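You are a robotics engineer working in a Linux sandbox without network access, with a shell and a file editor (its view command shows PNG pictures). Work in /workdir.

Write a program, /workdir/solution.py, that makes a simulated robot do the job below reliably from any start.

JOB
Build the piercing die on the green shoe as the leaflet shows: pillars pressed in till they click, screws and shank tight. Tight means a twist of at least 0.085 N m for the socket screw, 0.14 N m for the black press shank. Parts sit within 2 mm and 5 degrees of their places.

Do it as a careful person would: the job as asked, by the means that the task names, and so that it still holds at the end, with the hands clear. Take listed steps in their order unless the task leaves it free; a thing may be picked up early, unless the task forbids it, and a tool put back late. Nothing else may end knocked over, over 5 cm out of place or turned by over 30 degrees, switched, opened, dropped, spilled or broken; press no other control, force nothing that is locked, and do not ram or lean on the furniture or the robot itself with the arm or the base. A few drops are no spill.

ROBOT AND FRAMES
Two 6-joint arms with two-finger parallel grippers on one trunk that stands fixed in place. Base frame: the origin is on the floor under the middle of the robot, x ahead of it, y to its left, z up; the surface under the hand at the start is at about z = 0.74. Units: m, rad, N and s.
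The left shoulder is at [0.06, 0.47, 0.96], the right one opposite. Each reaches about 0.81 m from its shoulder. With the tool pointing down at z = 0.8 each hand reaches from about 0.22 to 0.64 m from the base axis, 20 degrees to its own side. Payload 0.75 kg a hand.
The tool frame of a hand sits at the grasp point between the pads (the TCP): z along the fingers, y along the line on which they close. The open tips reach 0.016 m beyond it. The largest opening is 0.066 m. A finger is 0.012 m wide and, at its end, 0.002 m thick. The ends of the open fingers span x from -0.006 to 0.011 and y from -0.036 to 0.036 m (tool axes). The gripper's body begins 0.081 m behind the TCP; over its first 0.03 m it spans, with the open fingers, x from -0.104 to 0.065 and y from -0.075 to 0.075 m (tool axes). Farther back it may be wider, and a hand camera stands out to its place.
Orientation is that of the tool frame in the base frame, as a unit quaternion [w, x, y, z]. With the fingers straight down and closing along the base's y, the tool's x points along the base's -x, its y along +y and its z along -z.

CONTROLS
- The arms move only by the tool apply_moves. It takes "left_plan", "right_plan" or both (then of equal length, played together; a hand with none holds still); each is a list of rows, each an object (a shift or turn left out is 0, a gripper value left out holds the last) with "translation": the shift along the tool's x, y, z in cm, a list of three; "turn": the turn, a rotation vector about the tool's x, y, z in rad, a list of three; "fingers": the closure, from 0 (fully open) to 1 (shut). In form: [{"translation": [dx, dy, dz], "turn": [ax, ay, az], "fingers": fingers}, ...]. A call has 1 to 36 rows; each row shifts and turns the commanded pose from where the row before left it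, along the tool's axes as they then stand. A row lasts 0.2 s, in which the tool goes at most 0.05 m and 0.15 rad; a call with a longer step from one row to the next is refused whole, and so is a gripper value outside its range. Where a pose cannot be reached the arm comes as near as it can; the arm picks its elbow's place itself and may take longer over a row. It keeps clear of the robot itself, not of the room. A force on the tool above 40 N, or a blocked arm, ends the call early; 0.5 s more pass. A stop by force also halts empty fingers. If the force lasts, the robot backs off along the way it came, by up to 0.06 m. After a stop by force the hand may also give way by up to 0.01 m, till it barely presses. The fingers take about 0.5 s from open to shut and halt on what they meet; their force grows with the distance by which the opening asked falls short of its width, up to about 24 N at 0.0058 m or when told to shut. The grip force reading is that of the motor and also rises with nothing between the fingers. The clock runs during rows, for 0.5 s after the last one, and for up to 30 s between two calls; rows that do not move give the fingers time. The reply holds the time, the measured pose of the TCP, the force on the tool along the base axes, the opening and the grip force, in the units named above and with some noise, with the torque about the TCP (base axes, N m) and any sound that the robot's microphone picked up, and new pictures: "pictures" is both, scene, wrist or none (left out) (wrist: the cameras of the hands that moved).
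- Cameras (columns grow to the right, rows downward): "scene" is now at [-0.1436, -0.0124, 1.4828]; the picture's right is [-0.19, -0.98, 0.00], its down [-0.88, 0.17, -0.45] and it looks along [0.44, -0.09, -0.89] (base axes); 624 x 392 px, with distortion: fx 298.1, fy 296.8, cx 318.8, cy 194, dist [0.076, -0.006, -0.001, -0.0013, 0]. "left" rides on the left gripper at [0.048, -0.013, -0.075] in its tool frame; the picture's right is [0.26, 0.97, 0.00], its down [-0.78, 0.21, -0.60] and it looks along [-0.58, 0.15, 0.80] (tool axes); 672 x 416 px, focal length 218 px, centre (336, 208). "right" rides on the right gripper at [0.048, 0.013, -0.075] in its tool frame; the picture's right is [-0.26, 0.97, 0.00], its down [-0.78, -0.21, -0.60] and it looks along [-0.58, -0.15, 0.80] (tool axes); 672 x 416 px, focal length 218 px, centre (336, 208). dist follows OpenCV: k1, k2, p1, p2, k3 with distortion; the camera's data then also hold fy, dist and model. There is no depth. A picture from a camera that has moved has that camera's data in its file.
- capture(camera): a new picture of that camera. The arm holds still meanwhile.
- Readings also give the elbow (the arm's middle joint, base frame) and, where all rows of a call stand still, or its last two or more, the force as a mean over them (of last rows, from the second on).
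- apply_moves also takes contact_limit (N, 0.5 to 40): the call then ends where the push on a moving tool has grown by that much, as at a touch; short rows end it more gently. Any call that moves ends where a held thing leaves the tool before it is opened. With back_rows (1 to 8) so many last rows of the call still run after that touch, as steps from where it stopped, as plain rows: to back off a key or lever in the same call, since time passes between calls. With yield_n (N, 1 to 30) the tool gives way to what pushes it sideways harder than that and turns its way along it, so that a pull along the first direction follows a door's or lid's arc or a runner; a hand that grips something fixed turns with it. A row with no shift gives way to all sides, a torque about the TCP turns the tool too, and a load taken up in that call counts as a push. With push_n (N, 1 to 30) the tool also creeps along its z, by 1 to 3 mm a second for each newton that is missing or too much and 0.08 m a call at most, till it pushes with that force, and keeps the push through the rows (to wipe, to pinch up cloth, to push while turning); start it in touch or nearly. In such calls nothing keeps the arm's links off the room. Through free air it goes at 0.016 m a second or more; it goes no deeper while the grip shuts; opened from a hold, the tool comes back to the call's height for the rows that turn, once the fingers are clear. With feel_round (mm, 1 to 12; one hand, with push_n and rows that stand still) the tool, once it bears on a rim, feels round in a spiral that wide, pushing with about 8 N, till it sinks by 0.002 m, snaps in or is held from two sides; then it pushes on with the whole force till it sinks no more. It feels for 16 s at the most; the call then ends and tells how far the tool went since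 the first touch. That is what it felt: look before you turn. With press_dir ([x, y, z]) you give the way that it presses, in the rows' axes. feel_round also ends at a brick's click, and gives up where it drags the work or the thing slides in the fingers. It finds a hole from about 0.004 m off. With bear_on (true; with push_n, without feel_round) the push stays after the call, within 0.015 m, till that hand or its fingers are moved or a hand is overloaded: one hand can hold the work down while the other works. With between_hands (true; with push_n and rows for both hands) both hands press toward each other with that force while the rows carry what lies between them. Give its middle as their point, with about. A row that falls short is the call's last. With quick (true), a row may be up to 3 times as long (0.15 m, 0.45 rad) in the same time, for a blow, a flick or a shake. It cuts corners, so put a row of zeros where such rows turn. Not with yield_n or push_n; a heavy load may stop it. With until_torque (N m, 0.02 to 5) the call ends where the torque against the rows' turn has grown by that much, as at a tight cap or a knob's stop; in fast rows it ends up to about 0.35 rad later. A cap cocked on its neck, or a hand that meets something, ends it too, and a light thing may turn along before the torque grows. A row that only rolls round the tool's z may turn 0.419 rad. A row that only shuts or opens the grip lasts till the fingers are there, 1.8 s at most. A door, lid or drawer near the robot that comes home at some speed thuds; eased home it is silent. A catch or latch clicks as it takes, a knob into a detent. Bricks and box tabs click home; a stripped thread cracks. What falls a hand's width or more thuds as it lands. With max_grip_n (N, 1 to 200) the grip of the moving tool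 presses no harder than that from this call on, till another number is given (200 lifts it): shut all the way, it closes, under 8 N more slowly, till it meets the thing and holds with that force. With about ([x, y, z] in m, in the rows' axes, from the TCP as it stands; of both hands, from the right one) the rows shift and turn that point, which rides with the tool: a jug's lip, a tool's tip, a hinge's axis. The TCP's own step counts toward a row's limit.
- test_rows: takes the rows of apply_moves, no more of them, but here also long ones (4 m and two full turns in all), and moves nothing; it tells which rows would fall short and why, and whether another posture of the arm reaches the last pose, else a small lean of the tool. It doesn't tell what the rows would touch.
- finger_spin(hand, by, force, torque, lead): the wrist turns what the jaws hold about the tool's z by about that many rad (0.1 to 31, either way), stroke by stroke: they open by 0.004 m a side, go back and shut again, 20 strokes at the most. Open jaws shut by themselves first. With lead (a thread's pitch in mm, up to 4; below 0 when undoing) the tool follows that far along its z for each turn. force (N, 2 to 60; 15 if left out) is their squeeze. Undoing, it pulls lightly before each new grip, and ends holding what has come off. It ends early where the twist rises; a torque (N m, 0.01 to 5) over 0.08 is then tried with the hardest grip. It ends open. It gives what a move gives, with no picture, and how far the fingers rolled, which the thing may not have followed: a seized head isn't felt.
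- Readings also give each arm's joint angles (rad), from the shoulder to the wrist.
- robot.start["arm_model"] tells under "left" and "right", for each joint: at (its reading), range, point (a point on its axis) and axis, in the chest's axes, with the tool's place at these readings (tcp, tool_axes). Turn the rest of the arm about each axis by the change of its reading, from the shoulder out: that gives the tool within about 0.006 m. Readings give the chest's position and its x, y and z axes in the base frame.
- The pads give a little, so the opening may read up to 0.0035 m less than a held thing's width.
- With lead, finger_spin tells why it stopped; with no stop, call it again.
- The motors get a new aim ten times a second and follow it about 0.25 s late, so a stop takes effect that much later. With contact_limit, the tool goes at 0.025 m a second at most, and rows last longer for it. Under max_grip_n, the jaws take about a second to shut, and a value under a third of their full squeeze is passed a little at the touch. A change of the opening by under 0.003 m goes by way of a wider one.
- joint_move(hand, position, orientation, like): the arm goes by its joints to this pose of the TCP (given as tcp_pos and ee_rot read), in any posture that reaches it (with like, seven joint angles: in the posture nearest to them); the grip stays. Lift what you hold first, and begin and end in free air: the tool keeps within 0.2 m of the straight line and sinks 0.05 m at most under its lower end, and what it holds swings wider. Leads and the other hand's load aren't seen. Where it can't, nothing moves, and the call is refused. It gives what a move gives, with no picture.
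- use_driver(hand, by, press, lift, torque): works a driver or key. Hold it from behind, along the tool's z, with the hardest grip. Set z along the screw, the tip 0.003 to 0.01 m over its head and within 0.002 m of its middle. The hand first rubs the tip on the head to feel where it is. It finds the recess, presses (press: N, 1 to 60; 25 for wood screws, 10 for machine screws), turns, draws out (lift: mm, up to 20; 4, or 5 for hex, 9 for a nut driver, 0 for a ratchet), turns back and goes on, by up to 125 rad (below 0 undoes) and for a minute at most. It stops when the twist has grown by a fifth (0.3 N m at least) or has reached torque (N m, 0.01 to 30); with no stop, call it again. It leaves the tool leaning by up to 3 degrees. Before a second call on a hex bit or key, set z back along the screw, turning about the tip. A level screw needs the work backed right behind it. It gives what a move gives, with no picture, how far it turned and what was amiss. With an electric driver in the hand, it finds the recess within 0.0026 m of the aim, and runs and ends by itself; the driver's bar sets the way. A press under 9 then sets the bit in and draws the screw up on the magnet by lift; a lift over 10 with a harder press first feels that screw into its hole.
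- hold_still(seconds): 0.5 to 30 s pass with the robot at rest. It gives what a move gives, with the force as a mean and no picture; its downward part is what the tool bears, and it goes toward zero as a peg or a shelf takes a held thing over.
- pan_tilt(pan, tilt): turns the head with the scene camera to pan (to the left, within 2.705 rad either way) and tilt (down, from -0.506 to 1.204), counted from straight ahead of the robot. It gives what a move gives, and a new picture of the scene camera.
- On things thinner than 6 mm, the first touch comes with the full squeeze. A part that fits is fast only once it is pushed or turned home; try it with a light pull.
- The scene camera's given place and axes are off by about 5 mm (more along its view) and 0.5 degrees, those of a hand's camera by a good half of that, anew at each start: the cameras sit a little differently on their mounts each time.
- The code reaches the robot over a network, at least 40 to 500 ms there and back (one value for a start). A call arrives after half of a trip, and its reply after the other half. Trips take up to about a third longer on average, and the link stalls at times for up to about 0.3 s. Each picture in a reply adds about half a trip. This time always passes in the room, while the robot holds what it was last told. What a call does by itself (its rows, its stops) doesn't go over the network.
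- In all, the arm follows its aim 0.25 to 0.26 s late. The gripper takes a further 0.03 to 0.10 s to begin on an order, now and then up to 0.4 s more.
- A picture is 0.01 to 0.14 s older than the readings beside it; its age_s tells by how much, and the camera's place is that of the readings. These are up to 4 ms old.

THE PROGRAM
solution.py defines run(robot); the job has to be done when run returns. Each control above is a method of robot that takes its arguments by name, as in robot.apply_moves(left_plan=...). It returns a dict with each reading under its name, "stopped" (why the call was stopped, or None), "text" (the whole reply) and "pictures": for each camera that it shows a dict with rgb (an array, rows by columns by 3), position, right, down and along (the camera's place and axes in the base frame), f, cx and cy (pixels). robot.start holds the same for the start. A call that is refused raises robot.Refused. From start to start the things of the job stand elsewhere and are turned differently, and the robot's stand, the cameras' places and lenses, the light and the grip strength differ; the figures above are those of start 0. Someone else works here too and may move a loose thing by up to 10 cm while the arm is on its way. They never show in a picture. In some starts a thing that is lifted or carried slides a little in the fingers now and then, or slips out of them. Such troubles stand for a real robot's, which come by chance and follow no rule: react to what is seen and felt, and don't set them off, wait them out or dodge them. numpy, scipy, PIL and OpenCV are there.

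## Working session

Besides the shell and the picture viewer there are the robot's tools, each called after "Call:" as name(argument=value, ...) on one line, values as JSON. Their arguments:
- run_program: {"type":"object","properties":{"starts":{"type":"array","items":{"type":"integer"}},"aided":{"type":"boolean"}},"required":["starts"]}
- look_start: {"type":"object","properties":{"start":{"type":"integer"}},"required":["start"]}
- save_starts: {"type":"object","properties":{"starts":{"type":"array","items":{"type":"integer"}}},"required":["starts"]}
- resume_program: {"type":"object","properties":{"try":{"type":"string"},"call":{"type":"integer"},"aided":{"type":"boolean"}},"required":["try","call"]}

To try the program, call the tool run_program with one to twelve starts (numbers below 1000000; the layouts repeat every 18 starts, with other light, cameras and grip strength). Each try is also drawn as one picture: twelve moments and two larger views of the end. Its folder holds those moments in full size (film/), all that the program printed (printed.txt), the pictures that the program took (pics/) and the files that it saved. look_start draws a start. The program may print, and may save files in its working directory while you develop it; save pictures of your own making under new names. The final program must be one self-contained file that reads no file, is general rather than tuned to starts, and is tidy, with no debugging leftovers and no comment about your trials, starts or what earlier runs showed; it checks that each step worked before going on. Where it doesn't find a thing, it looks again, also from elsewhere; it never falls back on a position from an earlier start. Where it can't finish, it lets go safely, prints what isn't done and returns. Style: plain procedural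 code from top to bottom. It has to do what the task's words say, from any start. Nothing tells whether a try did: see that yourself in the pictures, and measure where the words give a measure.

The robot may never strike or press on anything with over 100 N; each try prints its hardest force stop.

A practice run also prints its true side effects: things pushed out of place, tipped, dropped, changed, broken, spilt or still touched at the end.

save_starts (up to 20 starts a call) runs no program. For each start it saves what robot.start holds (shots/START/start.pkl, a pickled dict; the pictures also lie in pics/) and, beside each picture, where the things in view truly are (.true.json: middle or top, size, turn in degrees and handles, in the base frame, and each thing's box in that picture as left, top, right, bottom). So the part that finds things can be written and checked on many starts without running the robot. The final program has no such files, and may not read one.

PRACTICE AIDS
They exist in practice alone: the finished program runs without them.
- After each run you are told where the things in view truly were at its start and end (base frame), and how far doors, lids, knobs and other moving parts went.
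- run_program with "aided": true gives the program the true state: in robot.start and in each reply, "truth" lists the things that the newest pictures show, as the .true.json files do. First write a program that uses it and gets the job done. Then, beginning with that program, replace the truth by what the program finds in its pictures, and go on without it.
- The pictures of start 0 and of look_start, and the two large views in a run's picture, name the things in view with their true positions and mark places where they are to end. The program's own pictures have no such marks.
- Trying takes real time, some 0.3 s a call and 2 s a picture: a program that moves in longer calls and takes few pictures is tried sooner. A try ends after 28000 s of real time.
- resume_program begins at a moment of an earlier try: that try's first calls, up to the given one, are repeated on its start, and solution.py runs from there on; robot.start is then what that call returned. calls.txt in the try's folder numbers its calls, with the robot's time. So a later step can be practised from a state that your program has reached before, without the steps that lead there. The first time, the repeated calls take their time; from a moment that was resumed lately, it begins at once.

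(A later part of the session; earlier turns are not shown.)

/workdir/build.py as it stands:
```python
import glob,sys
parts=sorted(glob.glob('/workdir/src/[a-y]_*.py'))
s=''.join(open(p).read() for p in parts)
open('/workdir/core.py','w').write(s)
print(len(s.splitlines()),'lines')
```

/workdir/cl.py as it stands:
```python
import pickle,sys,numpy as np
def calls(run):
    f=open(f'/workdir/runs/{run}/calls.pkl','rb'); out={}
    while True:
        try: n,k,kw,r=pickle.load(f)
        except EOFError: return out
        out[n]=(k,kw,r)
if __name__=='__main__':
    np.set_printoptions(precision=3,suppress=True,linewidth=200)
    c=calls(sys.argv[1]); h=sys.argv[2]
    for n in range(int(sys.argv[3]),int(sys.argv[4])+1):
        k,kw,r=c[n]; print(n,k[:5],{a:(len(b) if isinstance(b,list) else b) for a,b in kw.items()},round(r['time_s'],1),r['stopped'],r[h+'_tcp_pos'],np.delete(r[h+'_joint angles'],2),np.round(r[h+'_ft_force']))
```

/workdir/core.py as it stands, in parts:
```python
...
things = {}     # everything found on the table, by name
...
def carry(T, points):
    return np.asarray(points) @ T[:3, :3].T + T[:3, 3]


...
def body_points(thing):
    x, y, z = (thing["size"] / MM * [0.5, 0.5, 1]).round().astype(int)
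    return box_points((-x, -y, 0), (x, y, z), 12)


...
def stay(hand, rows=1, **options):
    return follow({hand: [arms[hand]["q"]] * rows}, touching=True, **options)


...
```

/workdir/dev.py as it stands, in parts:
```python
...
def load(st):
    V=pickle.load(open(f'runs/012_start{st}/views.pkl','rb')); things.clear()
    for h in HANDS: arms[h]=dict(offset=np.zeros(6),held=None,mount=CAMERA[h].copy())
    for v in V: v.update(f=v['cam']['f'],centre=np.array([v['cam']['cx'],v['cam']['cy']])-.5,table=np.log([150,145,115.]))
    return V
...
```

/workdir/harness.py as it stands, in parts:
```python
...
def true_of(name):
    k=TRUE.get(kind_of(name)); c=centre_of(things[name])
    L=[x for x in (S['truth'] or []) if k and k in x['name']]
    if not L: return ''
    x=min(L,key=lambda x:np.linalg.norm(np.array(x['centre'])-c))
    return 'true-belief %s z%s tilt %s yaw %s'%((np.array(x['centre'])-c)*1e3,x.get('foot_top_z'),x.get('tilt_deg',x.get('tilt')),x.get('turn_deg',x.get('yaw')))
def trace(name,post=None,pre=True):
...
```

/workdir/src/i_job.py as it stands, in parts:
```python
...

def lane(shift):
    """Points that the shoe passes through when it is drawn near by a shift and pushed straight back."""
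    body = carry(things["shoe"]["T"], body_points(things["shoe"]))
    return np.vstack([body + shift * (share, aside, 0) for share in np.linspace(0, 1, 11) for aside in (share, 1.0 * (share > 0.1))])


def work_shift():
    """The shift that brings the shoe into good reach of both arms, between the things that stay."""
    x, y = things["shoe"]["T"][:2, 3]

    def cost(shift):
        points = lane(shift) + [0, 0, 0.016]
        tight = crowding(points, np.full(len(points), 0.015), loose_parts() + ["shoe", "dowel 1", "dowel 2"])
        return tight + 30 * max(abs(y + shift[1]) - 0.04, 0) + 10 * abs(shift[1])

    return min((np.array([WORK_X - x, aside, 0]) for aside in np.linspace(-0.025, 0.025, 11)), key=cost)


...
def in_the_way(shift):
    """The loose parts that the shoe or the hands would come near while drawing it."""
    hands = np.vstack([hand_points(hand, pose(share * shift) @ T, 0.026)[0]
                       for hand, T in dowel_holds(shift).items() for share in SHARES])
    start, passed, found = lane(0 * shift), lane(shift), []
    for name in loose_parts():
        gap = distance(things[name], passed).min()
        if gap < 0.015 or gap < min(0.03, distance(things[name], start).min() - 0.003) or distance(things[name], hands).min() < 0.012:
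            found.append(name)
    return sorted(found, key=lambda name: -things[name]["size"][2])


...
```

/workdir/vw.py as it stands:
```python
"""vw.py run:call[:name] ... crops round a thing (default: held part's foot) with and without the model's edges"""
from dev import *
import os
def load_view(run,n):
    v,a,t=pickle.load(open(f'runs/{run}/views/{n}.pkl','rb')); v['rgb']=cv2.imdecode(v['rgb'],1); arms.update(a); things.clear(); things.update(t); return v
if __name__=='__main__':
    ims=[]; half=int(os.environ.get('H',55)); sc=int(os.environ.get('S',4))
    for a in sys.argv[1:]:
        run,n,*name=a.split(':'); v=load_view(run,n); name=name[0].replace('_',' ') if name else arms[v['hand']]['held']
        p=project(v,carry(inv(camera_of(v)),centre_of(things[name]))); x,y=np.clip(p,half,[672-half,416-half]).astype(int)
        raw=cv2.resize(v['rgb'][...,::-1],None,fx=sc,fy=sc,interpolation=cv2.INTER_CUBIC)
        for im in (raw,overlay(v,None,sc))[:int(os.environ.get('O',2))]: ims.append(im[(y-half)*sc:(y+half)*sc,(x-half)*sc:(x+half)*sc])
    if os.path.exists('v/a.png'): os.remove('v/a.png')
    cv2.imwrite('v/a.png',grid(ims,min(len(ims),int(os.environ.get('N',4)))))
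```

```bash
cd /workdir; python - <<'E'
exec(open('/dev/stdin').read()) if 0 else None
def sub(f,a,b):
    s=open(f).read(); assert s.count(a)==1,(f,a,s.count(a)); open(f,'w').write(s.replace(a,b))
def between(f,a,b,new):
    s=open(f).read(); i=s.index(a); j=s.index(b,i); open(f,'w').write(s[:i]+new+s[j:])
I='src/i_job.py'
between(I,'def lane','def work_shift','''def lane(start, end):
    """Points that the shoe passes through between two shifts."""
    body = carry(things["shoe"]["T"], body_points(things["shoe"]))
    return np.vstack([body + shift for shift in np.linspace(start, end, 11)])


''')
sub(I,"points = lane(shift) + [0, 0, 0.016]","points = np.vstack([lane(0, shift), lane(shift, shift * (0.1, 1, 0))]) + [0, 0, 0.016]")
sub(I,'into good reach of both arms, between the things that stay."""','into good reach of both arms, with a free way there and straight back."""')
sub(I,"lane(0 * shift), lane(shift), []","lane(0, 0 * shift), lane(0, shift), []")
E
cat > ed.py <<'E'
def sub(f,a,b):
    s=open(f).read(); assert s.count(a)==1,(f,a,s.count(a)); open(f,'w').write(s.replace(a,b))
def between(f,a,b,new):
    s=open(f).read(); i=s.index(a); j=s.index(b,i) if b else len(s); open(f,'w').write(s[:i]+new+s[j:])
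A,B,Cc,D,E,F,G,H,I=['/workdir/src/'+x+'.py' for x in('a_head','b_arm','c_parts','d_see','e_map','f_plan','g_hands','h_carry','i_job')]
E
python build.py; pkill -f t24.py; timeout 20 python -u t24.py 7
```

```text
1719 lines
== 7 [0.4  0.05] shift [-0.06 -0.02] [30, 30] ['spring 1']
```

Call:
run_program(starts=[36,37,39,41,43,44,45,46,49,50,52,58], aided=true)

```text
start 36: the program ran to its end; ended at 392 s after 139 calls; force stops 1, the hardest at 40 N; side effects: none; picture: runs/031_start36/film.png
truly, at the start (base frame, m): bright die plate middle [0.31, 0.206, 0.765], turned -78.0 degrees; black stripper plate middle [0.408, 0.226, 0.765], turned -78.0 degrees; red die spring middle [0.262, 0.067, 0.763], turned 1.0 degrees; red die spring middle [0.317, -0.069, 0.763], turned 70.0 degrees; piercing punch middle [0.526, 0.295, 0.777], turned -108.0 degrees; piercing punch middle [0.515, 0.26, 0.777], turned -108.0 degrees; piercing punch middle [0.504, 0.226, 0.777], turned -108.0 degrees; piercing punch middle [0.493, 0.192, 0.777], turned -108.0 degrees; grey punch plate middle [0.261, -0.299, 0.765], turned -79.0 degrees; blue pressure plate middle [0.349, -0.282, 0.765], turned -79.0 degrees; guide pillar middle [0.557, 0.39, 0.819], turned -108.0 degrees; socket screw middle [0.489, -0.151, 0.757], turned 145.0 degrees; guide pillar middle [0.54, 0.337, 0.819], turned -108.0 degrees; black press shank middle [0.553, -0.076, 0.765], turned 129.0 degrees; plate rest middle [0.359, 0.216, 0.75], turned -78.0 degrees; drilled block middle [0.526, 0.295, 0.76], turned -108.0 degrees
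truly, at the end (base frame, m): bright die plate middle [0.31, 0.206, 0.765], turned -78.0 degrees; black stripper plate middle [0.408, 0.226, 0.765], turned -78.0 degrees; red die spring middle [0.442, 0.45, 0.763], turned 62.0 degrees; red die spring middle [0.538, -0.459, 0.763], turned 23.0 degrees; piercing punch middle [0.504, 0.226, 0.777], turned -108.0 degrees; piercing punch middle [0.493, 0.192, 0.777], turned -108.0 degrees; grey punch plate middle [0.261, -0.299, 0.765], turned -79.0 degrees; blue pressure plate middle [0.349, -0.282, 0.765], turned -79.0 degrees; guide pillar middle [0.557, 0.39, 0.819], turned -108.0 degrees; socket screw middle [0.489, -0.151, 0.757], turned 145.0 degrees; guide pillar middle [0.54, 0.337, 0.819], turned -108.0 degrees; black press shank middle [0.553, -0.076, 0.765], turned 129.0 degrees; orange hex key middle [0.446, -0.389, 0.809], turned -100.0 degrees; plate rest middle [0.305, -0.291, 0.75], turned -79.0 degrees; drilled block middle [0.46, -0.313, 0.771], turned -100.0 degrees; plate rest middle [0.359, 0.216, 0.75], turned -78.0 degrees

start 37: the program ran to its end; ended at 381 s after 123 calls; force stops 0; side effects: none; picture: runs/031_start37/film.png
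truly, at the start (base frame, m): bright die plate middle [0.311, 0.238, 0.765], turned -71.0 degrees; black stripper plate middle [0.406, 0.271, 0.765], turned -71.0 degrees; red die spring middle [0.612, 0.039, 0.763], turned 58.0 degrees; red die spring middle [0.318, 0.11, 0.763], turned 152.0 degrees; piercing punch middle [0.569, 0.271, 0.777], turned -75.0 degrees; piercing punch middle [0.578, 0.236, 0.777], turned -75.0 degrees; piercing punch middle [0.587, 0.201, 0.777], turned -75.0 degrees; piercing punch middle [0.597, 0.166, 0.777], turned -75.0 degrees; grey punch plate middle [0.316, -0.304, 0.765], turned -78.0 degrees; blue pressure plate middle [0.404, -0.285, 0.765], turned -78.0 degrees; guide pillar middle [0.543, 0.367, 0.819], turned -75.0 degrees; socket screw middle [0.328, -0.07, 0.757], turned -177.0 degrees; guide pillar middle [0.557, 0.314, 0.819], turned -75.0 degrees; socket screw middle [0.47, 0.152, 0.757], turned 99.0 degrees; black press shank middle [0.298, -0.16, 0.765], turned -83.0 degrees; plate rest middle [0.358, 0.254, 0.75], turned -71.0 degrees
truly, at the end (base frame, m): bright die plate middle [0.311, 0.238, 0.765], turned -71.0 degrees; black stripper plate middle [0.406, 0.271, 0.765], turned -71.0 degrees; red die spring middle [0.612, 0.039, 0.763], turned 58.0 degrees; red die spring middle [0.431, 0.449, 0.763], turned -157.0 degrees; piercing punch middle [0.569, 0.271, 0.777], turned -75.0 degrees; piercing punch middle [0.578, 0.236, 0.777], turned -75.0 degrees; piercing punch middle [0.587, 0.201, 0.777], turned -75.0 degrees; piercing punch middle [0.597, 0.166, 0.777], turned -75.0 degrees; grey punch plate middle [0.316, -0.304, 0.765], turned -78.0 degrees; blue pressure plate middle [0.404, -0.285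, 0.765], turned -78.0 degrees; guide pillar middle [0.543, 0.367, 0.819], turned -75.0 degrees; socket screw middle [0.447, -0.459, 0.757], turned 132.0 degrees; guide pillar middle [0.557, 0.314, 0.819], turned -75.0 degrees; socket screw middle [0.47, 0.152, 0.757], turned 99.0 degrees; black press shank middle [0.298, -0.16, 0.765], turned -83.0 degrees; plate rest middle [0.36, -0.295, 0.75], turned -78.0 degrees

start 39: the program ran to its end; ended at 1444 s after 639 calls; force stops 0; side effects: pd shoe was pushed out of place; pd punch3 is still touched; picture: runs/031_start39/film.png
truly, at the start (base frame, m): bright die plate middle [0.276, 0.278, 0.765], turned -80.0 degrees; black stripper plate middle [0.374, 0.296, 0.765], turned -80.0 degrees; red die spring middle [0.34, 0.143, 0.763], turned 127.0 degrees; red die spring middle [0.253, 0.06, 0.763], turned -180.0 degrees; piercing punch middle [0.544, 0.321, 0.777], turned -100.0 degrees; piercing punch middle [0.537, 0.286, 0.777], turned -100.0 degrees; piercing punch middle [0.531, 0.251, 0.777], turned -100.0 degrees; piercing punch middle [0.524, 0.215, 0.777], turned -100.0 degrees; grey punch plate middle [0.29, -0.242, 0.765], turned -95.0 degrees; blue pressure plate middle [0.38, -0.25, 0.765], turned -95.0 degrees; guide pillar middle [0.561, 0.42, 0.819], turned -100.0 degrees; socket screw middle [0.525, -0.016, 0.757], turned -34.0 degrees; guide pillar middle [0.552, 0.366, 0.819], turned -100.0 degrees; socket screw middle [0.53, 0.17, 0.757], turned -132.0 degrees; black press shank middle [0.463, -0.24, 0.765], turned 149.0 degrees; green die shoe middle [0.449, 0.05, 0.762], turned -90.0 degrees
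truly, at the end (base frame, m): bright die plate middle [0.338, 0.041, 0.767], turned -90.0 degrees; black stripper plate middle [0.337, 0.041, 0.778], turned -90.0 degrees; red die spring middle [0.337, -0.042, 0.789], turned -167.0 degrees; red die spring middle [0.337, 0.124, 0.789], turned -166.0 degrees; piercing punch middle [0.544, 0.322, 0.777], turned -100.0 degrees; piercing punch middle [0.537, 0.286, 0.777], turned -100.0 degrees; piercing punch middle [0.531, 0.251, 0.777], turned -100.0 degrees; piercing punch middle [0.337, -0.008, 0.809], turned -141.0 degrees; grey punch plate middle [0.337, 0.04, 0.817], turned 90.0 degrees; blue pressure plate middle [0.38, -0.25, 0.765], turned -95.0 degrees; guide pillar middle [0.338, 0.124, 0.8], turned -149.0 degrees; guide pillar middle [0.337, -0.042, 0.8], turned 170.0 degrees; black press shank middle [0.463, -0.24, 0.765], turned 149.0 degrees; green die shoe middle [0.337, 0.041, 0.762], turned -90.0 degrees; plate rest middle [0.335, -0.246, 0.75], turned -95.0 degrees; plate rest middle [0.325, 0.287, 0.75], turned -80.0 degrees

start 41: the program ran to its end; ended at 347 s after 100 calls; force stops 0; side effects: none; picture: runs/031_start41/film.png
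truly, at the start (base frame, m): bright die plate middle [0.368, 0.226, 0.765], turned -117.0 degrees; black stripper plate middle [0.457, 0.181, 0.765], turned -117.0 degrees; red die spring middle [0.317, -0.245, 0.763], turned 165.0 degrees; red die spring middle [0.402, -0.109, 0.763], turned -48.0 degrees; piercing punch middle [0.605, 0.261, 0.777], turned -62.0 degrees; piercing punch middle [0.622, 0.229, 0.777], turned -62.0 degrees; piercing punch middle [0.639, 0.197, 0.777], turned -62.0 degrees; piercing punch middle [0.656, 0.165, 0.777], turned -62.0 degrees; grey punch plate middle [0.404, -0.266, 0.765], turned -103.0 degrees; blue pressure plate middle [0.491, -0.287, 0.765], turned -103.0 degrees; guide pillar middle [0.559, 0.349, 0.819], turned -62.0 degrees; guide pillar middle [0.584, 0.301, 0.819], turned -62.0 degrees; socket screw middle [0.684, -0.156, 0.757], turned 168.0 degrees; black press shank middle [0.701, -0.324, 0.765], turned -41.0 degrees; plate rest middle [0.413, 0.204, 0.75], turned -117.0 degrees; drilled block middle [0.605, 0.261, 0.76], turned -62.0 degrees
truly, at the end (base frame, m): bright die plate middle [0.368, 0.226, 0.765], turned -117.0 degrees; black stripper plate middle [0.457, 0.181, 0.765], turned -117.0 degrees; red die spring middle [0.317, -0.245, 0.763], turned 165.0 degrees; red die spring middle [0.44, -0.471, 0.763], turned -95.0 degrees; piercing punch middle [0.605, 0.261, 0.777], turned -62.0 degrees; piercing punch middle [0.622, 0.229, 0.777], turned -62.0 degrees; piercing punch middle [0.639, 0.197, 0.777], turned -62.0 degrees; grey punch plate middle [0.404, -0.266, 0.765], turned -103.0 degrees; blue pressure plate middle [0.491, -0.287, 0.765], turned -103.0 degrees; guide pillar middle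 [0.559, 0.349, 0.819], turned -62.0 degrees; socket screw middle [0.557, -0.392, 0.757], turned 22.0 degrees; guide pillar middle [0.584, 0.301, 0.819], turned -62.0 degrees; socket screw middle [0.684, -0.156, 0.757], turned 168.0 degrees; black press shank middle [0.701, -0.324, 0.765], turned -41.0 degrees; plate rest middle [0.447, -0.276, 0.75], turned -103.0 degrees; orange hex key middle [0.614, -0.39, 0.809], turned -90.0 degrees

start 43: the program ran to its end; ended at 573 s after 220 calls; force stops 0; side effects: none; picture: runs/031_start43/film.png
truly, at the start (base frame, m): bright die plate middle [0.286, 0.296, 0.765], turned -94.0 degrees; black stripper plate middle [0.385, 0.289, 0.765], turned -94.0 degrees; red die spring middle [0.215, 0.253, 0.763], turned 137.0 degrees; red die spring middle [0.282, 0.091, 0.763], turned -173.0 degrees; piercing punch middle [0.5, 0.286, 0.777], turned -97.0 degrees; piercing punch middle [0.496, 0.25, 0.777], turned -97.0 degrees; piercing punch middle [0.492, 0.214, 0.777], turned -97.0 degrees; piercing punch middle [0.488, 0.178, 0.777], turned -97.0 degrees; grey punch plate middle [0.246, -0.229, 0.765], turned -75.0 degrees; blue pressure plate middle [0.333, -0.205, 0.765], turned -75.0 degrees; guide pillar middle [0.512, 0.385, 0.819], turned -97.0 degrees; socket screw middle [0.515, -0.337, 0.757], turned -26.0 degrees; guide pillar middle [0.506, 0.33, 0.819], turned -97.0 degrees; socket screw middle [0.455, -0.078, 0.757], turned -104.0 degrees; black press shank middle [0.483, -0.025, 0.765], turned 31.0 degrees; green die shoe middle [0.399, 0.05, 0.762], turned -90.0 degrees
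truly, at the end (base frame, m): bright die plate middle [0.382, 0.03, 0.767], turned -97.0 degrees; black stripper plate middle [0.382, 0.03, 0.778], turned -97.0 degrees; red die spring middle [0.215, 0.253, 0.763], turned 137.0 degrees; red die spring middle [0.414, 0.499, 0.763], turned -108.0 degrees; piercing punch middle [0.5, 0.286, 0.777], turned -97.0 degrees; piercing punch middle [0.496, 0.25, 0.777], turned -97.0 degrees; piercing punch middle [0.492, 0.214, 0.777], turned -97.0 degrees; piercing punch middle [0.488, 0.178, 0.777], turned -97.0 degrees; grey punch plate middle [0.246, -0.229, 0.765], turned -75.0 degrees; blue pressure plate middle [0.333, -0.205, 0.765], turned -75.0 degrees; guide pillar middle [0.512, 0.385, 0.819], turned -97.0 degrees; socket screw middle [0.515, -0.337, 0.757], turned -26.0 degrees; guide pillar middle [0.506, 0.33, 0.819], turned -97.0 degrees; socket screw middle [0.41, 0.085, 0.772], turned 155.0 degrees; black press shank middle [0.483, -0.025, 0.765], turned 31.0 degrees; orange hex key middle [0.439, -0.343, 0.809], turned -93.0 degrees

start 44: the program ran to its end; ended at 758 s after 278 calls; force stops 0; side effects: pd shoe was pushed out of place; picture: runs/031_start44/film.png
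truly, at the start (base frame, m): bright die plate middle [0.427, 0.349, 0.765], turned -88.0 degrees; black stripper plate middle [0.527, 0.352, 0.765], turned -88.0 degrees; red die spring middle [0.645, 0.208, 0.763], turned 176.0 degrees; red die spring middle [0.389, 0.022, 0.763], turned -70.0 degrees; piercing punch middle [0.634, 0.403, 0.777], turned -106.0 degrees; piercing punch middle [0.624, 0.369, 0.777], turned -106.0 degrees; piercing punch middle [0.614, 0.334, 0.777], turned -106.0 degrees; piercing punch middle [0.604, 0.3, 0.777], turned -106.0 degrees; grey punch plate middle [0.414, -0.165, 0.765], turned -90.0 degrees; blue pressure plate middle [0.504, -0.165, 0.765], turned -90.0 degrees; guide pillar middle [0.661, 0.5, 0.819], turned -106.0 degrees; socket screw middle [0.34, -0.163, 0.757], turned -137.0 degrees; guide pillar middle [0.646, 0.447, 0.819], turned -106.0 degrees; socket screw middle [0.633, 0.067, 0.757], turned -98.0 degrees; black press shank middle [0.56, -0.128, 0.765], turned 102.0 degrees; plate rest middle [0.477, 0.351, 0.75], turned -88.0 degrees
truly, at the end (base frame, m): bright die plate middle [0.348, 0.073, 0.767], turned -93.0 degrees; black stripper plate middle [0.348, 0.073, 0.778], turned -93.0 degrees; red die spring middle [0.645, 0.208, 0.763], turned 176.0 degrees; red die spring middle [0.439, 0.5, 0.763], turned -41.0 degrees; piercing punch middle [0.634, 0.403, 0.777], turned -106.0 degrees; piercing punch middle [0.624, 0.369, 0.777], turned -106.0 degrees; piercing punch middle [0.614, 0.334, 0.777], turned -106.0 degrees; piercing punch middle [0.604, 0.3, 0.777], turned -106.0 degrees; grey punch plate middle [0.414, -0.165, 0.765], turned -90.0 degrees; blue pressure plate middle [0.504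, -0.165, 0.765], turned -90.0 degrees; guide pillar middle [0.661, 0.5, 0.819], turned -106.0 degrees; socket screw middle [0.372, 0.129, 0.772], turned 78.0 degrees; guide pillar middle [0.646, 0.447, 0.819], turned -106.0 degrees; socket screw middle [0.633, 0.067, 0.757], turned -98.0 degrees; black press shank middle [0.56, -0.128, 0.765], turned 102.0 degrees; plate rest middle [0.459, -0.165, 0.75], turned -90.0 degrees

start 45: the program ran to its end; ended at 1614 s after 655 calls; force stops 0; side effects: pd shoe was pushed out of place; picture: runs/031_start45/film.png
truly, at the start (base frame, m): bright die plate middle [0.338, 0.198, 0.765], turned -67.0 degrees; black stripper plate middle [0.43, 0.238, 0.765], turned -67.0 degrees; red die spring middle [0.351, -0.049, 0.763], turned -158.0 degrees; red die spring middle [0.609, -0.055, 0.763], turned 70.0 degrees; piercing punch middle [0.579, 0.248, 0.777], turned -107.0 degrees; piercing punch middle [0.568, 0.213, 0.777], turned -107.0 degrees; piercing punch middle [0.558, 0.179, 0.777], turned -107.0 degrees; piercing punch middle [0.547, 0.145, 0.777], turned -107.0 degrees; grey punch plate middle [0.329, -0.282, 0.765], turned -87.0 degrees; blue pressure plate middle [0.419, -0.278, 0.765], turned -87.0 degrees; guide pillar middle [0.609, 0.343, 0.819], turned -107.0 degrees; socket screw middle [0.41, -0.025, 0.757], turned -109.0 degrees; guide pillar middle [0.592, 0.291, 0.819], turned -107.0 degrees; socket screw middle [0.352, -0.16, 0.757], turned -103.0 degrees; black press shank middle [0.521, -0.188, 0.765], turned 174.0 degrees; plate rest middle [0.384, 0.218, 0.75], turned -67.0 degrees
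truly, at the end (base frame, m): bright die plate middle [0.348, 0.005, 0.767], turned -91.0 degrees; black stripper plate middle [0.348, 0.004, 0.778], turned -91.0 degrees; red die spring middle [0.349, 0.087, 0.789], turned -65.0 degrees; red die spring middle [0.347, -0.079, 0.789], turned 11.0 degrees; piercing punch middle [0.579, 0.248, 0.777], turned -107.0 degrees; piercing punch middle [0.568, 0.213, 0.777], turned -107.0 degrees; piercing punch middle [0.558, 0.179, 0.777], turned -107.0 degrees; piercing punch middle [0.348, -0.044, 0.805], turned -169.0 degrees; grey punch plate middle [0.348, 0.004, 0.817], turned -91.0 degrees; blue pressure plate middle [0.419, -0.278, 0.765], turned -87.0 degrees; guide pillar middle [0.347, -0.078, 0.8], turned -120.0 degrees; socket screw middle [0.326, -0.052, 0.772], turned -17.0 degrees; guide pillar middle [0.349, 0.088, 0.8], turned -142.0 degrees; black press shank middle [0.521, -0.188, 0.765], turned 174.0 degrees; green die shoe middle [0.348, 0.005, 0.762], turned -91.0 degrees; plate rest middle [0.374, -0.28, 0.75], turned -87.0 degrees

start 46: the program ran to its end; ended at 1507 s after 654 calls; force stops 0; side effects: pd shoe was pushed out of place; picture: runs/031_start46/film.png
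truly, at the start (base frame, m): bright die plate middle [0.415, 0.258, 0.765], turned -103.0 degrees; black stripper plate middle [0.512, 0.236, 0.765], turned -103.0 degrees; red die spring middle [0.396, -0.044, 0.763], turned -73.0 degrees; red die spring middle [0.411, -0.096, 0.763], turned -118.0 degrees; piercing punch middle [0.609, 0.285, 0.777], turned -95.0 degrees; piercing punch middle [0.606, 0.249, 0.777], turned -95.0 degrees; piercing punch middle [0.603, 0.213, 0.777], turned -95.0 degrees; piercing punch middle [0.6, 0.177, 0.777], turned -95.0 degrees; grey punch plate middle [0.436, -0.242, 0.765], turned -96.0 degrees; blue pressure plate middle [0.526, -0.252, 0.765], turned -96.0 degrees; guide pillar middle [0.618, 0.384, 0.819], turned -95.0 degrees; socket screw middle [0.477, 0.054, 0.757], turned 69.0 degrees; guide pillar middle [0.614, 0.329, 0.819], turned -95.0 degrees; socket screw middle [0.436, 0.041, 0.757], turned 143.0 degrees; black press shank middle [0.348, -0.316, 0.765], turned 151.0 degrees; plate rest middle [0.481, -0.247, 0.75], turned -96.0 degrees
truly, at the end (base frame, m): bright die plate middle [0.348, -0.001, 0.767], turned -93.0 degrees; black stripper plate middle [0.348, -0.002, 0.778], turned -93.0 degrees; red die spring middle [0.352, 0.081, 0.789], turned 38.0 degrees; red die spring middle [0.344, -0.084, 0.789], turned -110.0 degrees; piercing punch middle [0.346, -0.051, 0.805], turned -143.0 degrees; piercing punch middle [0.606, 0.249, 0.777], turned -95.0 degrees; piercing punch middle [0.603, 0.213, 0.777], turned -95.0 degrees; piercing punch middle [0.6, 0.177, 0.777], turned -95.0 degrees; grey punch plate middle [0.348, -0.002, 0.817], turned -93.0 degrees; blue pressure plate middle [0.526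, -0.252, 0.765], turned -96.0 degrees; guide pillar middle [0.344, -0.084, 0.8], turned -119.0 degrees; guide pillar middle [0.353, 0.081, 0.8], turned -134.0 degrees; black press shank middle [0.348, -0.316, 0.765], turned 151.0 degrees; plate rest middle [0.463, 0.247, 0.75], turned -103.0 degrees; plate rest middle [0.481, -0.247, 0.75], turned -96.0 degrees

start 49: the program ran to its end; ended at 1454 s after 591 calls; force stops 1, the hardest at 40 N; side effects: pd shoe was pushed out of place; pd punch3 is still touched; picture: runs/031_start49/film.png
truly, at the start (base frame, m): bright die plate middle [0.282, 0.258, 0.765], turned -74.0 degrees; black stripper plate middle [0.378, 0.286, 0.765], turned -74.0 degrees; red die spring middle [0.331, 0.059, 0.763], turned 58.0 degrees; red die spring middle [0.567, 0.109, 0.763], turned -107.0 degrees; piercing punch middle [0.507, 0.276, 0.777], turned -89.0 degrees; piercing punch middle [0.507, 0.24, 0.777], turned -89.0 degrees; piercing punch middle [0.508, 0.204, 0.777], turned -89.0 degrees; piercing punch middle [0.508, 0.168, 0.777], turned -89.0 degrees; grey punch plate middle [0.294, -0.219, 0.765], turned -98.0 degrees; blue pressure plate middle [0.383, -0.231, 0.765], turned -98.0 degrees; guide pillar middle [0.505, 0.376, 0.819], turned -89.0 degrees; socket screw middle [0.585, -0.14, 0.757], turned 116.0 degrees; guide pillar middle [0.506, 0.321, 0.819], turned -89.0 degrees; socket screw middle [0.663, -0.224, 0.757], turned 156.0 degrees; black press shank middle [0.554, 0.033, 0.765], turned 66.0 degrees; green die shoe middle [0.449, 0.0, 0.762], turned -90.0 degrees
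truly, at the end (base frame, m): bright die plate middle [0.353, 0.001, 0.767], turned -89.0 degrees; black stripper plate middle [0.353, 0.001, 0.778], turned -89.0 degrees; red die spring middle [0.352, 0.083, 0.789], turned 73.0 degrees; red die spring middle [0.355, -0.082, 0.789], turned -165.0 degrees; piercing punch middle [0.507, 0.276, 0.777], turned -89.0 degrees; piercing punch middle [0.507, 0.24, 0.777], turned -89.0 degrees; piercing punch middle [0.508, 0.204, 0.777], turned -89.0 degrees; piercing punch middle [0.349, -0.046, 0.879], turned -164.0 degrees; grey punch plate middle [0.353, 0.001, 0.817], turned -89.0 degrees; blue pressure plate middle [0.383, -0.231, 0.765], turned -98.0 degrees; guide pillar middle [0.355, -0.082, 0.8], turned -96.0 degrees; guide pillar middle [0.352, 0.084, 0.8], turned -122.0 degrees; socket screw middle [0.333, -0.056, 0.772], turned 102.0 degrees; black press shank middle [0.554, 0.033, 0.765], turned 66.0 degrees; green die shoe middle [0.354, 0.001, 0.762], turned -89.0 degrees; plate rest middle [0.338, -0.225, 0.75], turned -98.0 degrees

start 50: the program ran to its end; ended at 1076 s after 407 calls; force stops 0; side effects: none; picture: runs/031_start50/film.png
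truly, at the start (base frame, m): bright die plate middle [0.31, 0.217, 0.765], turned -101.0 degrees; black stripper plate middle [0.408, 0.197, 0.765], turned -101.0 degrees; red die spring middle [0.362, -0.116, 0.763], turned -90.0 degrees; red die spring middle [0.408, -0.001, 0.763], turned -38.0 degrees; piercing punch middle [0.501, 0.24, 0.777], turned -93.0 degrees; piercing punch middle [0.499, 0.204, 0.777], turned -93.0 degrees; piercing punch middle [0.497, 0.168, 0.777], turned -93.0 degrees; piercing punch middle [0.495, 0.132, 0.777], turned -93.0 degrees; grey punch plate middle [0.378, -0.303, 0.765], turned -86.0 degrees; blue pressure plate middle [0.468, -0.297, 0.765], turned -86.0 degrees; guide pillar middle [0.507, 0.34, 0.819], turned -93.0 degrees; socket screw middle [0.295, 0.008, 0.757], turned -142.0 degrees; guide pillar middle [0.504, 0.285, 0.819], turned -93.0 degrees; socket screw middle [0.406, -0.161, 0.757], turned 159.0 degrees; black press shank middle [0.304, -0.233, 0.765], turned 40.0 degrees; drilled block middle [0.501, 0.24, 0.76], turned -93.0 degrees
truly, at the end (base frame, m): bright die plate middle [0.481, -0.042, 0.767], turned -90.0 degrees; black stripper plate middle [0.481, -0.042, 0.778], turned -90.0 degrees; red die spring middle [0.341, -0.508, 0.763], turned -144.0 degrees; red die spring middle [0.432, -0.489, 0.763], turned -147.0 degrees; piercing punch middle [0.501, 0.24, 0.777], turned -93.0 degrees; piercing punch middle [0.499, 0.204, 0.777], turned -93.0 degrees; piercing punch middle [0.497, 0.168, 0.777], turned -93.0 degrees; piercing punch middle [0.495, 0.132, 0.777], turned -93.0 degrees; grey punch plate middle [0.378, -0.303, 0.765], turned -86.0 degrees; blue pressure plate middle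 [0.468, -0.297, 0.765], turned -86.0 degrees; guide pillar middle [0.507, 0.34, 0.819], turned -93.0 degrees; socket screw middle [0.503, 0.015, 0.772], turned 151.0 degrees; guide pillar middle [0.504, 0.285, 0.819], turned -93.0 degrees; socket screw middle [0.479, -0.45, 0.757], turned 103.0 degrees; black press shank middle [0.304, -0.233, 0.765], turned 40.0 degrees; orange hex key middle [0.552, -0.393, 0.809], turned -91.0 degrees

start 52: the program ran to its end; ended at 436 s after 147 calls; force stops 0; side effects: none; picture: runs/031_start52/film.png
truly, at the start (base frame, m): bright die plate middle [0.383, 0.251, 0.765], turned -112.0 degrees; black stripper plate middle [0.476, 0.213, 0.765], turned -112.0 degrees; red die spring middle [0.652, -0.018, 0.763], turned -121.0 degrees; red die spring middle [0.429, 0.013, 0.763], turned 99.0 degrees; piercing punch middle [0.6, 0.312, 0.777], turned -102.0 degrees; piercing punch middle [0.592, 0.277, 0.777], turned -102.0 degrees; piercing punch middle [0.585, 0.242, 0.777], turned -102.0 degrees; piercing punch middle [0.577, 0.207, 0.777], turned -102.0 degrees; grey punch plate middle [0.429, -0.264, 0.765], turned -99.0 degrees; blue pressure plate middle [0.517, -0.279, 0.765], turned -99.0 degrees; guide pillar middle [0.622, 0.41, 0.819], turned -102.0 degrees; socket screw middle [0.345, -0.133, 0.757], turned -105.0 degrees; guide pillar middle [0.61, 0.356, 0.819], turned -102.0 degrees; socket screw middle [0.381, -0.01, 0.757], turned -138.0 degrees; black press shank middle [0.323, -0.191, 0.765], turned -125.0 degrees; plate rest middle [0.43, 0.232, 0.75], turned -112.0 degrees
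truly, at the end (base frame, m): bright die plate middle [0.383, 0.251, 0.765], turned -112.0 degrees; black stripper plate middle [0.476, 0.213, 0.765], turned -112.0 degrees; red die spring middle [0.652, -0.018, 0.763], turned -121.0 degrees; red die spring middle [0.437, 0.449, 0.763], turned -152.0 degrees; piercing punch middle [0.6, 0.312, 0.777], turned -102.0 degrees; piercing punch middle [0.592, 0.277, 0.777], turned -102.0 degrees; piercing punch middle [0.585, 0.242, 0.777], turned -102.0 degrees; piercing punch middle [0.577, 0.207, 0.777], turned -102.0 degrees; grey punch plate middle [0.429, -0.264, 0.765], turned -99.0 degrees; blue pressure plate middle [0.517, -0.279, 0.765], turned -99.0 degrees; guide pillar middle [0.622, 0.41, 0.819], turned -102.0 degrees; socket screw middle [0.445, -0.46, 0.757], turned -152.0 degrees; guide pillar middle [0.61, 0.356, 0.819], turned -102.0 degrees; black press shank middle [0.323, -0.191, 0.765], turned -125.0 degrees; plate rest middle [0.473, -0.271, 0.75], turned -99.0 degrees; plate rest middle [0.43, 0.232, 0.75], turned -112.0 degrees

start 58: the program ran to its end; ended at 564 s after 242 calls; force stops 0; side effects: pd shoe was pushed out of place; picture: runs/031_start58/film.png
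truly, at the start (base frame, m): bright die plate middle [0.38, 0.147, 0.765], turned -75.0 degrees; black stripper plate middle [0.476, 0.173, 0.765], turned -75.0 degrees; red die spring middle [0.378, -0.079, 0.763], turned -77.0 degrees; red die spring middle [0.39, -0.245, 0.763], turned -40.0 degrees; grey punch plate middle [0.35, -0.383, 0.765], turned -92.0 degrees; blue pressure plate middle [0.44, -0.386, 0.765], turned -92.0 degrees; guide pillar middle [0.601, 0.267, 0.819], turned -90.0 degrees; socket screw middle [0.319, -0.254, 0.757], turned 70.0 degrees; guide pillar middle [0.601, 0.212, 0.819], turned -90.0 degrees; socket screw middle [0.505, -0.324, 0.757], turned 81.0 degrees; black press shank middle [0.514, -0.432, 0.765], turned -96.0 degrees; steel wire length middle [0.406, 0.805, 0.766], turned -90.0 degrees; wire rest middle [0.406, 0.805, 0.753], turned -90.0 degrees; knurled thumb nut middle [0.474, 0.855, 0.747], turned -90.0 degrees; plate rest middle [0.395, -0.384, 0.75], turned -92.0 degrees; yellow guard plate middle [0.614, 0.795, 0.762], turned -90.0 degrees
truly, at the end (base frame, m): bright die plate middle [0.353, -0.066, 0.767], turned 86.0 degrees; black stripper plate middle [0.354, -0.066, 0.778], turned -94.0 degrees; red die spring middle [0.343, -0.56, 0.763], turned -148.0 degrees; red die spring middle [0.39, -0.245, 0.763], turned -40.0 degrees; piercing punch middle [0.602, 0.059, 0.777], turned -90.0 degrees; grey punch plate middle [0.35, -0.383, 0.765], turned -92.0 degrees; blue pressure plate middle [0.44, -0.386, 0.765], turned -92.0 degrees; guide pillar middle [0.601, 0.267, 0.819], turned -90.0 degrees; socket screw middle [0.319, -0.254, 0.757], turned 70.0 degrees; guide pillar middle [0.601, 0.212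, 0.819], turned -90.0 degrees; socket screw middle [0.378, -0.011, 0.772], turned 58.0 degrees; black press shank middle [0.514, -0.432, 0.765], turned -96.0 degrees; plate rest middle [0.395, -0.384, 0.75], turned -92.0 degrees; orange hex key middle [0.564, -0.44, 0.809], turned -90.0 degrees; drilled block middle [0.564, -0.362, 0.771], turned -90.0 degrees; steel wire length middle [0.406, 0.805, 0.766], turned -90.0 degrees
```

```bash
cd /workdir; cat > sm.py <<'E'
import sys,glob,re
for d in sorted(glob.glob(f'runs/{sys.argv[1]}_start*')):
    L=open(d+'/out.txt').read().split('\n'); out=[]; last=''
    for l in L:
        m=re.match(r'\s*(\d+)\s+(\d+)\s+(.*)',l)
        if m and '== STATE' in l: last=m.group(3)[9:]; out.append('%s@%s'%(last.replace('step ','').split()[0],m.group(2))) if '-t' in sys.argv else 0
        elif m and (m.group(3).startswith(('#','REFUSED','TROUBLE')) and 'snap' not in l): out.append('[%s %s %s]'%(m.group(1),last,m.group(3)[:130]))
        elif not m and l.strip() and not l.startswith(' '): out.append('[%s: %s]'%(last,l[:70]))
        elif m and 'END' in l: out.append(l.strip())
    print(d[5:],' '.join(out))
E
python sm.py 031
```

```text
031_start36 [84 mapped # apply_moves stopped in row 7 (right hand): the force on the tool passed its limit at 40 N (the readings are from after the []] [113 mapped REFUSED joint_move it found no way there; nothing moved] [mapped: Stopped: it found no way there; nothing moved. Not done: die plate, st] 138  392  END cpu 86
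031_start37 [100 mapped REFUSED joint_move it found no way there; nothing moved] [mapped: Stopped: it found no way there; nothing moved. Not done: die plate, st] 122  381  END cpu 80
031_start39 [step 9 punch: Traceback (most recent call last):] [step 9 punch: SystemExit: step too long] 639 1444  END cpu 247
031_start41 [75 mapped REFUSED joint_move it found no way there; nothing moved] [mapped: Stopped: it found no way there; nothing moved. Not done: die plate, st] 99  347  END cpu 74
031_start43 [190 step 2 screw # apply_moves stopped in row 1 (left hand): the held thing left the tool; the commanded pose is now the measured one []] [step 2 screw: Stopped: screw 2 is not in its thread. Not done: screw, screw, pillar,] 220  573  END cpu 101
031_start44 [225 step 2 screw # apply_moves stopped in row 5 (left hand): the held thing left the tool; the commanded pose is now the measured one []] [step 2 screw: screw 2 slipped out of the fingers] [261 step 2 screw # apply_moves stopped in row 5 (left hand): the held thing left the tool; the commanded pose is now the measured one []] [step 2 screw: screw 2 slipped out of the fingers] [step 2 screw: Traceback (most recent call last):] [step 2 screw: SystemExit: step too long] 278  758  END cpu 114
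031_start45 [step 9 punch: Traceback (most recent call last):] [step 9 punch: SystemExit: step too long] 655 1614  END cpu 237
031_start46 [step 9 punch: Traceback (most recent call last):] [step 9 punch: SystemExit: step too long] 654 1507  END cpu 252
031_start49 [58 mapped # apply_moves stopped in row 8 (right hand): the force on the tool passed its limit at 40 N (the readings are from after the []] [step 9 punch: Traceback (most recent call last):] [step 9 punch: SystemExit: step too long] 591 1454  END cpu 214
031_start50 [143 step 0 die plate # apply_moves stopped in row 6 (left hand): the held thing left the tool; the commanded pose is now the measured one []] [step 0 die plate: die plate slipped out of the fingers] [317 step 2 screw # apply_moves stopped in row 3 (left hand): the held thing left the tool; the commanded pose is now the measured one []] [343 step 2 screw # apply_moves stopped in row 10 (left hand): the held thing left the tool; the commanded pose is now the measured one []] [373 step 2 screw # apply_moves stopped in row 2 (left hand): the held thing left the tool; the commanded pose is now the measured one []] [step 2 screw: Stopped: screw 1 does not get tight. Not done: screw, screw, pillar, p] 407 1076  END cpu 132
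031_start52 [119 mapped REFUSED joint_move it found no way there; nothing moved] [mapped: Stopped: it found no way there; nothing moved. Not done: die plate, st] 146  436  END cpu 94
031_start58 [step 2 screw: Stopped: screw 2 is not in its thread. Not done: screw, screw, pillar,] [230 end # apply_moves None ['left hand out of reach, approached as far as the arm can: row 6 (row 6: the arm would meet the other arm; sho] [233 end # apply_moves None ['left hand out of reach, approached as far as the arm can: row 3 (row 3: the arm would meet the other arm; sho] [236 end # apply_moves None ['left hand out of reach, approached as far as the arm can: row 2 (row 2: the arm would meet the other arm; sho] [end: Not done: the way of the left arm is blocked.] 242  564  END cpu 97
```

```bash
cd /workdir; seg(){ awk -v a=$2 -v b=$3 '($1+0>=a && $1+0<=b)||($1+0==0&&f){print} {f=($1+0>=a&&$1+0<=b)}' runs/$1/out.txt | sed 's/  */ /g; s/true-belief/tb/; s/\[ /[/g' | cut -c1-${4:-135}; }; declare -f seg > seg.sh; seg 031_start39 405 445; grep -n "STATE" runs/031_start39/out.txt | awk '{print $2,$3,$7,$8}' | tr '\n' ';'
```

```text
 406 938 = trim [83.2 0.7 116.4] tilt 0.1 F[-1. 2. 2.] tz0.02 o25.1
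 407 939 = dip 4.4 [82.5 0.5 113.5] tilt 0.2 F[2. -2. 5.] tz-0.03 o25.1
 408 944 = stir 2.0 2.5 [83.5 0.3 110.4] tilt 0.1 F[-5. 10. -0.] tz-0.05 o24.8
 409 945 = dip 4.0 [83.8 0.4 109.6] tilt 0.1 F[-0. 0. 4.] tz-0.03 o24.8
 410 951 = stir 3.0 2.5 [84.8 0.6 106.5] tilt 0.5 F[1. -1. 4.] tz0.01 o24.8
 411 953 = move [84.1 0.6 91.9] tilt 0.5 F[-2. 3. 3.] tz-0.02 o24.8
 412 954 = move [84.5 0.5 78.5] tilt 0.8 F[-2. 1. 5.] tz-0.03 o24.8
 413 956 = move [84.1 0.3 66.2] tilt 0.8 F[1. -1. 6.] tz0.03 o24.8
 414 957 = move [84.2 0.4 53.9] tilt 0.8 F[1. 0. 4.] tz-0.01 o24.8
 415 959 = move [83.8 -0.1 39.5] tilt 0.9 F[-2. 3. 4.] tz0.01 o24.8
 416 960 = move [84.1 0.1 26.4] tilt 0.8 F[-1. 4. 3.] tz0.00 o24.8
 416 960 = feed -0.6
 420 966 fit die s0.83 n381 [0.2 -0.6 -0.5 -0.1 0. 0.2] tb [-12.1 1.3 11. ] z[0.74, 0.784] tilt 0 yaw -90.0
 420 966 fit spring 1 s0.90 n88 [0.1 -0.2 -2.4 -0.3 0.3 -0. ] tb [-12.4 2.2 1.4] z[0.766, 0.812] tilt 0 yaw -167.0
 420 966 = off_seat -2.4
 420 966 == STATE step 8 punch plate
 420 966 bring punch plate [0. 0. 73.] 0.0
 420 966 pick_up punch plate right c1.5 lean -15
 426 986 fit punch plate s0.90 n290 [0.1 -0.2 0.9 -0.1 0.2 -0. ] tb [-11.3 1.9 -0.9] z[0.76, 0.77] tilt 0 yaw -95.0
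 428 990 draw_out right [301.3 -243.9 760.9]
 429 992 = move [281.7 -46.5 39.2] tilt 0.1 F[-0. -1. -15.] tz0.10 o41.4
 430 993 held punch plate 0.81 [-0.4 -0.3 0.1 0.3 -0.1 0.1] tb [-11. 1.5 -0.3] z[0.779, 0.79] tilt 0 yaw -95.0
 430 993 set_down right [0. 0. 73.] True
 433 1003 held punch plate 0.84 [0. -0. 0.1 -0.3 -0.1 0. ] tb [-11.3 -0.2 -0.8] z[0.876, 0.886] tilt 0 yaw 90.0
 433 1003 fit die s0.91 n41 [-0.2 0.4 -0. -0. 0. -0. ] tb [-12.3 2. 11. ] z[0.74, 0.784] tilt 0 yaw -90.0
 433 1003 feed right [349.1 39.4 813. ] 42.5
 436 1007 = trim [0.1 0.7 116.4] tilt 0.1 F[-1. -2. -2.] tz0.03 o41.4
 437 1008 = dip 3.9 [-0.3 1. 113.5] tilt 0.2 F[-0. 0. -0.] tz0.01 o41.4
 438 1013 = stir 2.0 2.5 [-0.9 0.3 110.1] tilt 0.1 F[-2. -2. -2.] tz0.03 o41.4
 439 1014 = move [-0.7 -0. 97.5] tilt 0.1 F[2. 4. 1.] tz0.08 o41.4
 440 1016 = move [-0.6 0.3 83.7] tilt 0.1 F[1. 2. 0.] tz0.10 o41.4
 441 1017 = move [-1.7 0.3 73.2] tilt 0.3 F[0. 0. 6.] tz0.08 o41.4
 441 1017 = feed 0.2
 445 1024 fit die s0.82 n256 [0.2 -0.2 0.1 -0. -0. -0.3] tb [-12.1 1.6 11. ] z[0.74, 0.784] tilt 0 yaw -90.0
 445 1024 fit punch plate s0.89 n267 [0.2 0.8 0.8 -0.3 0.3 -0.3] tb [-11.5 1. -1.8] z[0.812, 0.822] tilt 0 yaw 90.0
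 445 1024 = off_seat 0.8
 445 1024 == STATE step 9 punch
 445 1024 bring punch 4 [49.5 0. 34. ] 7.0
 445 1024 pick_up punch 4 left c0.1 lean 10
30 116  ;88 269 0 die;112 322 1 stripper;133 368 2 screw;236 564 3 screw;316 731 4 pillar;343 804 5 pillar;366 848 6 spring;392 903 7 spring;420 966 8 punch;445 1024 9 punch;
```

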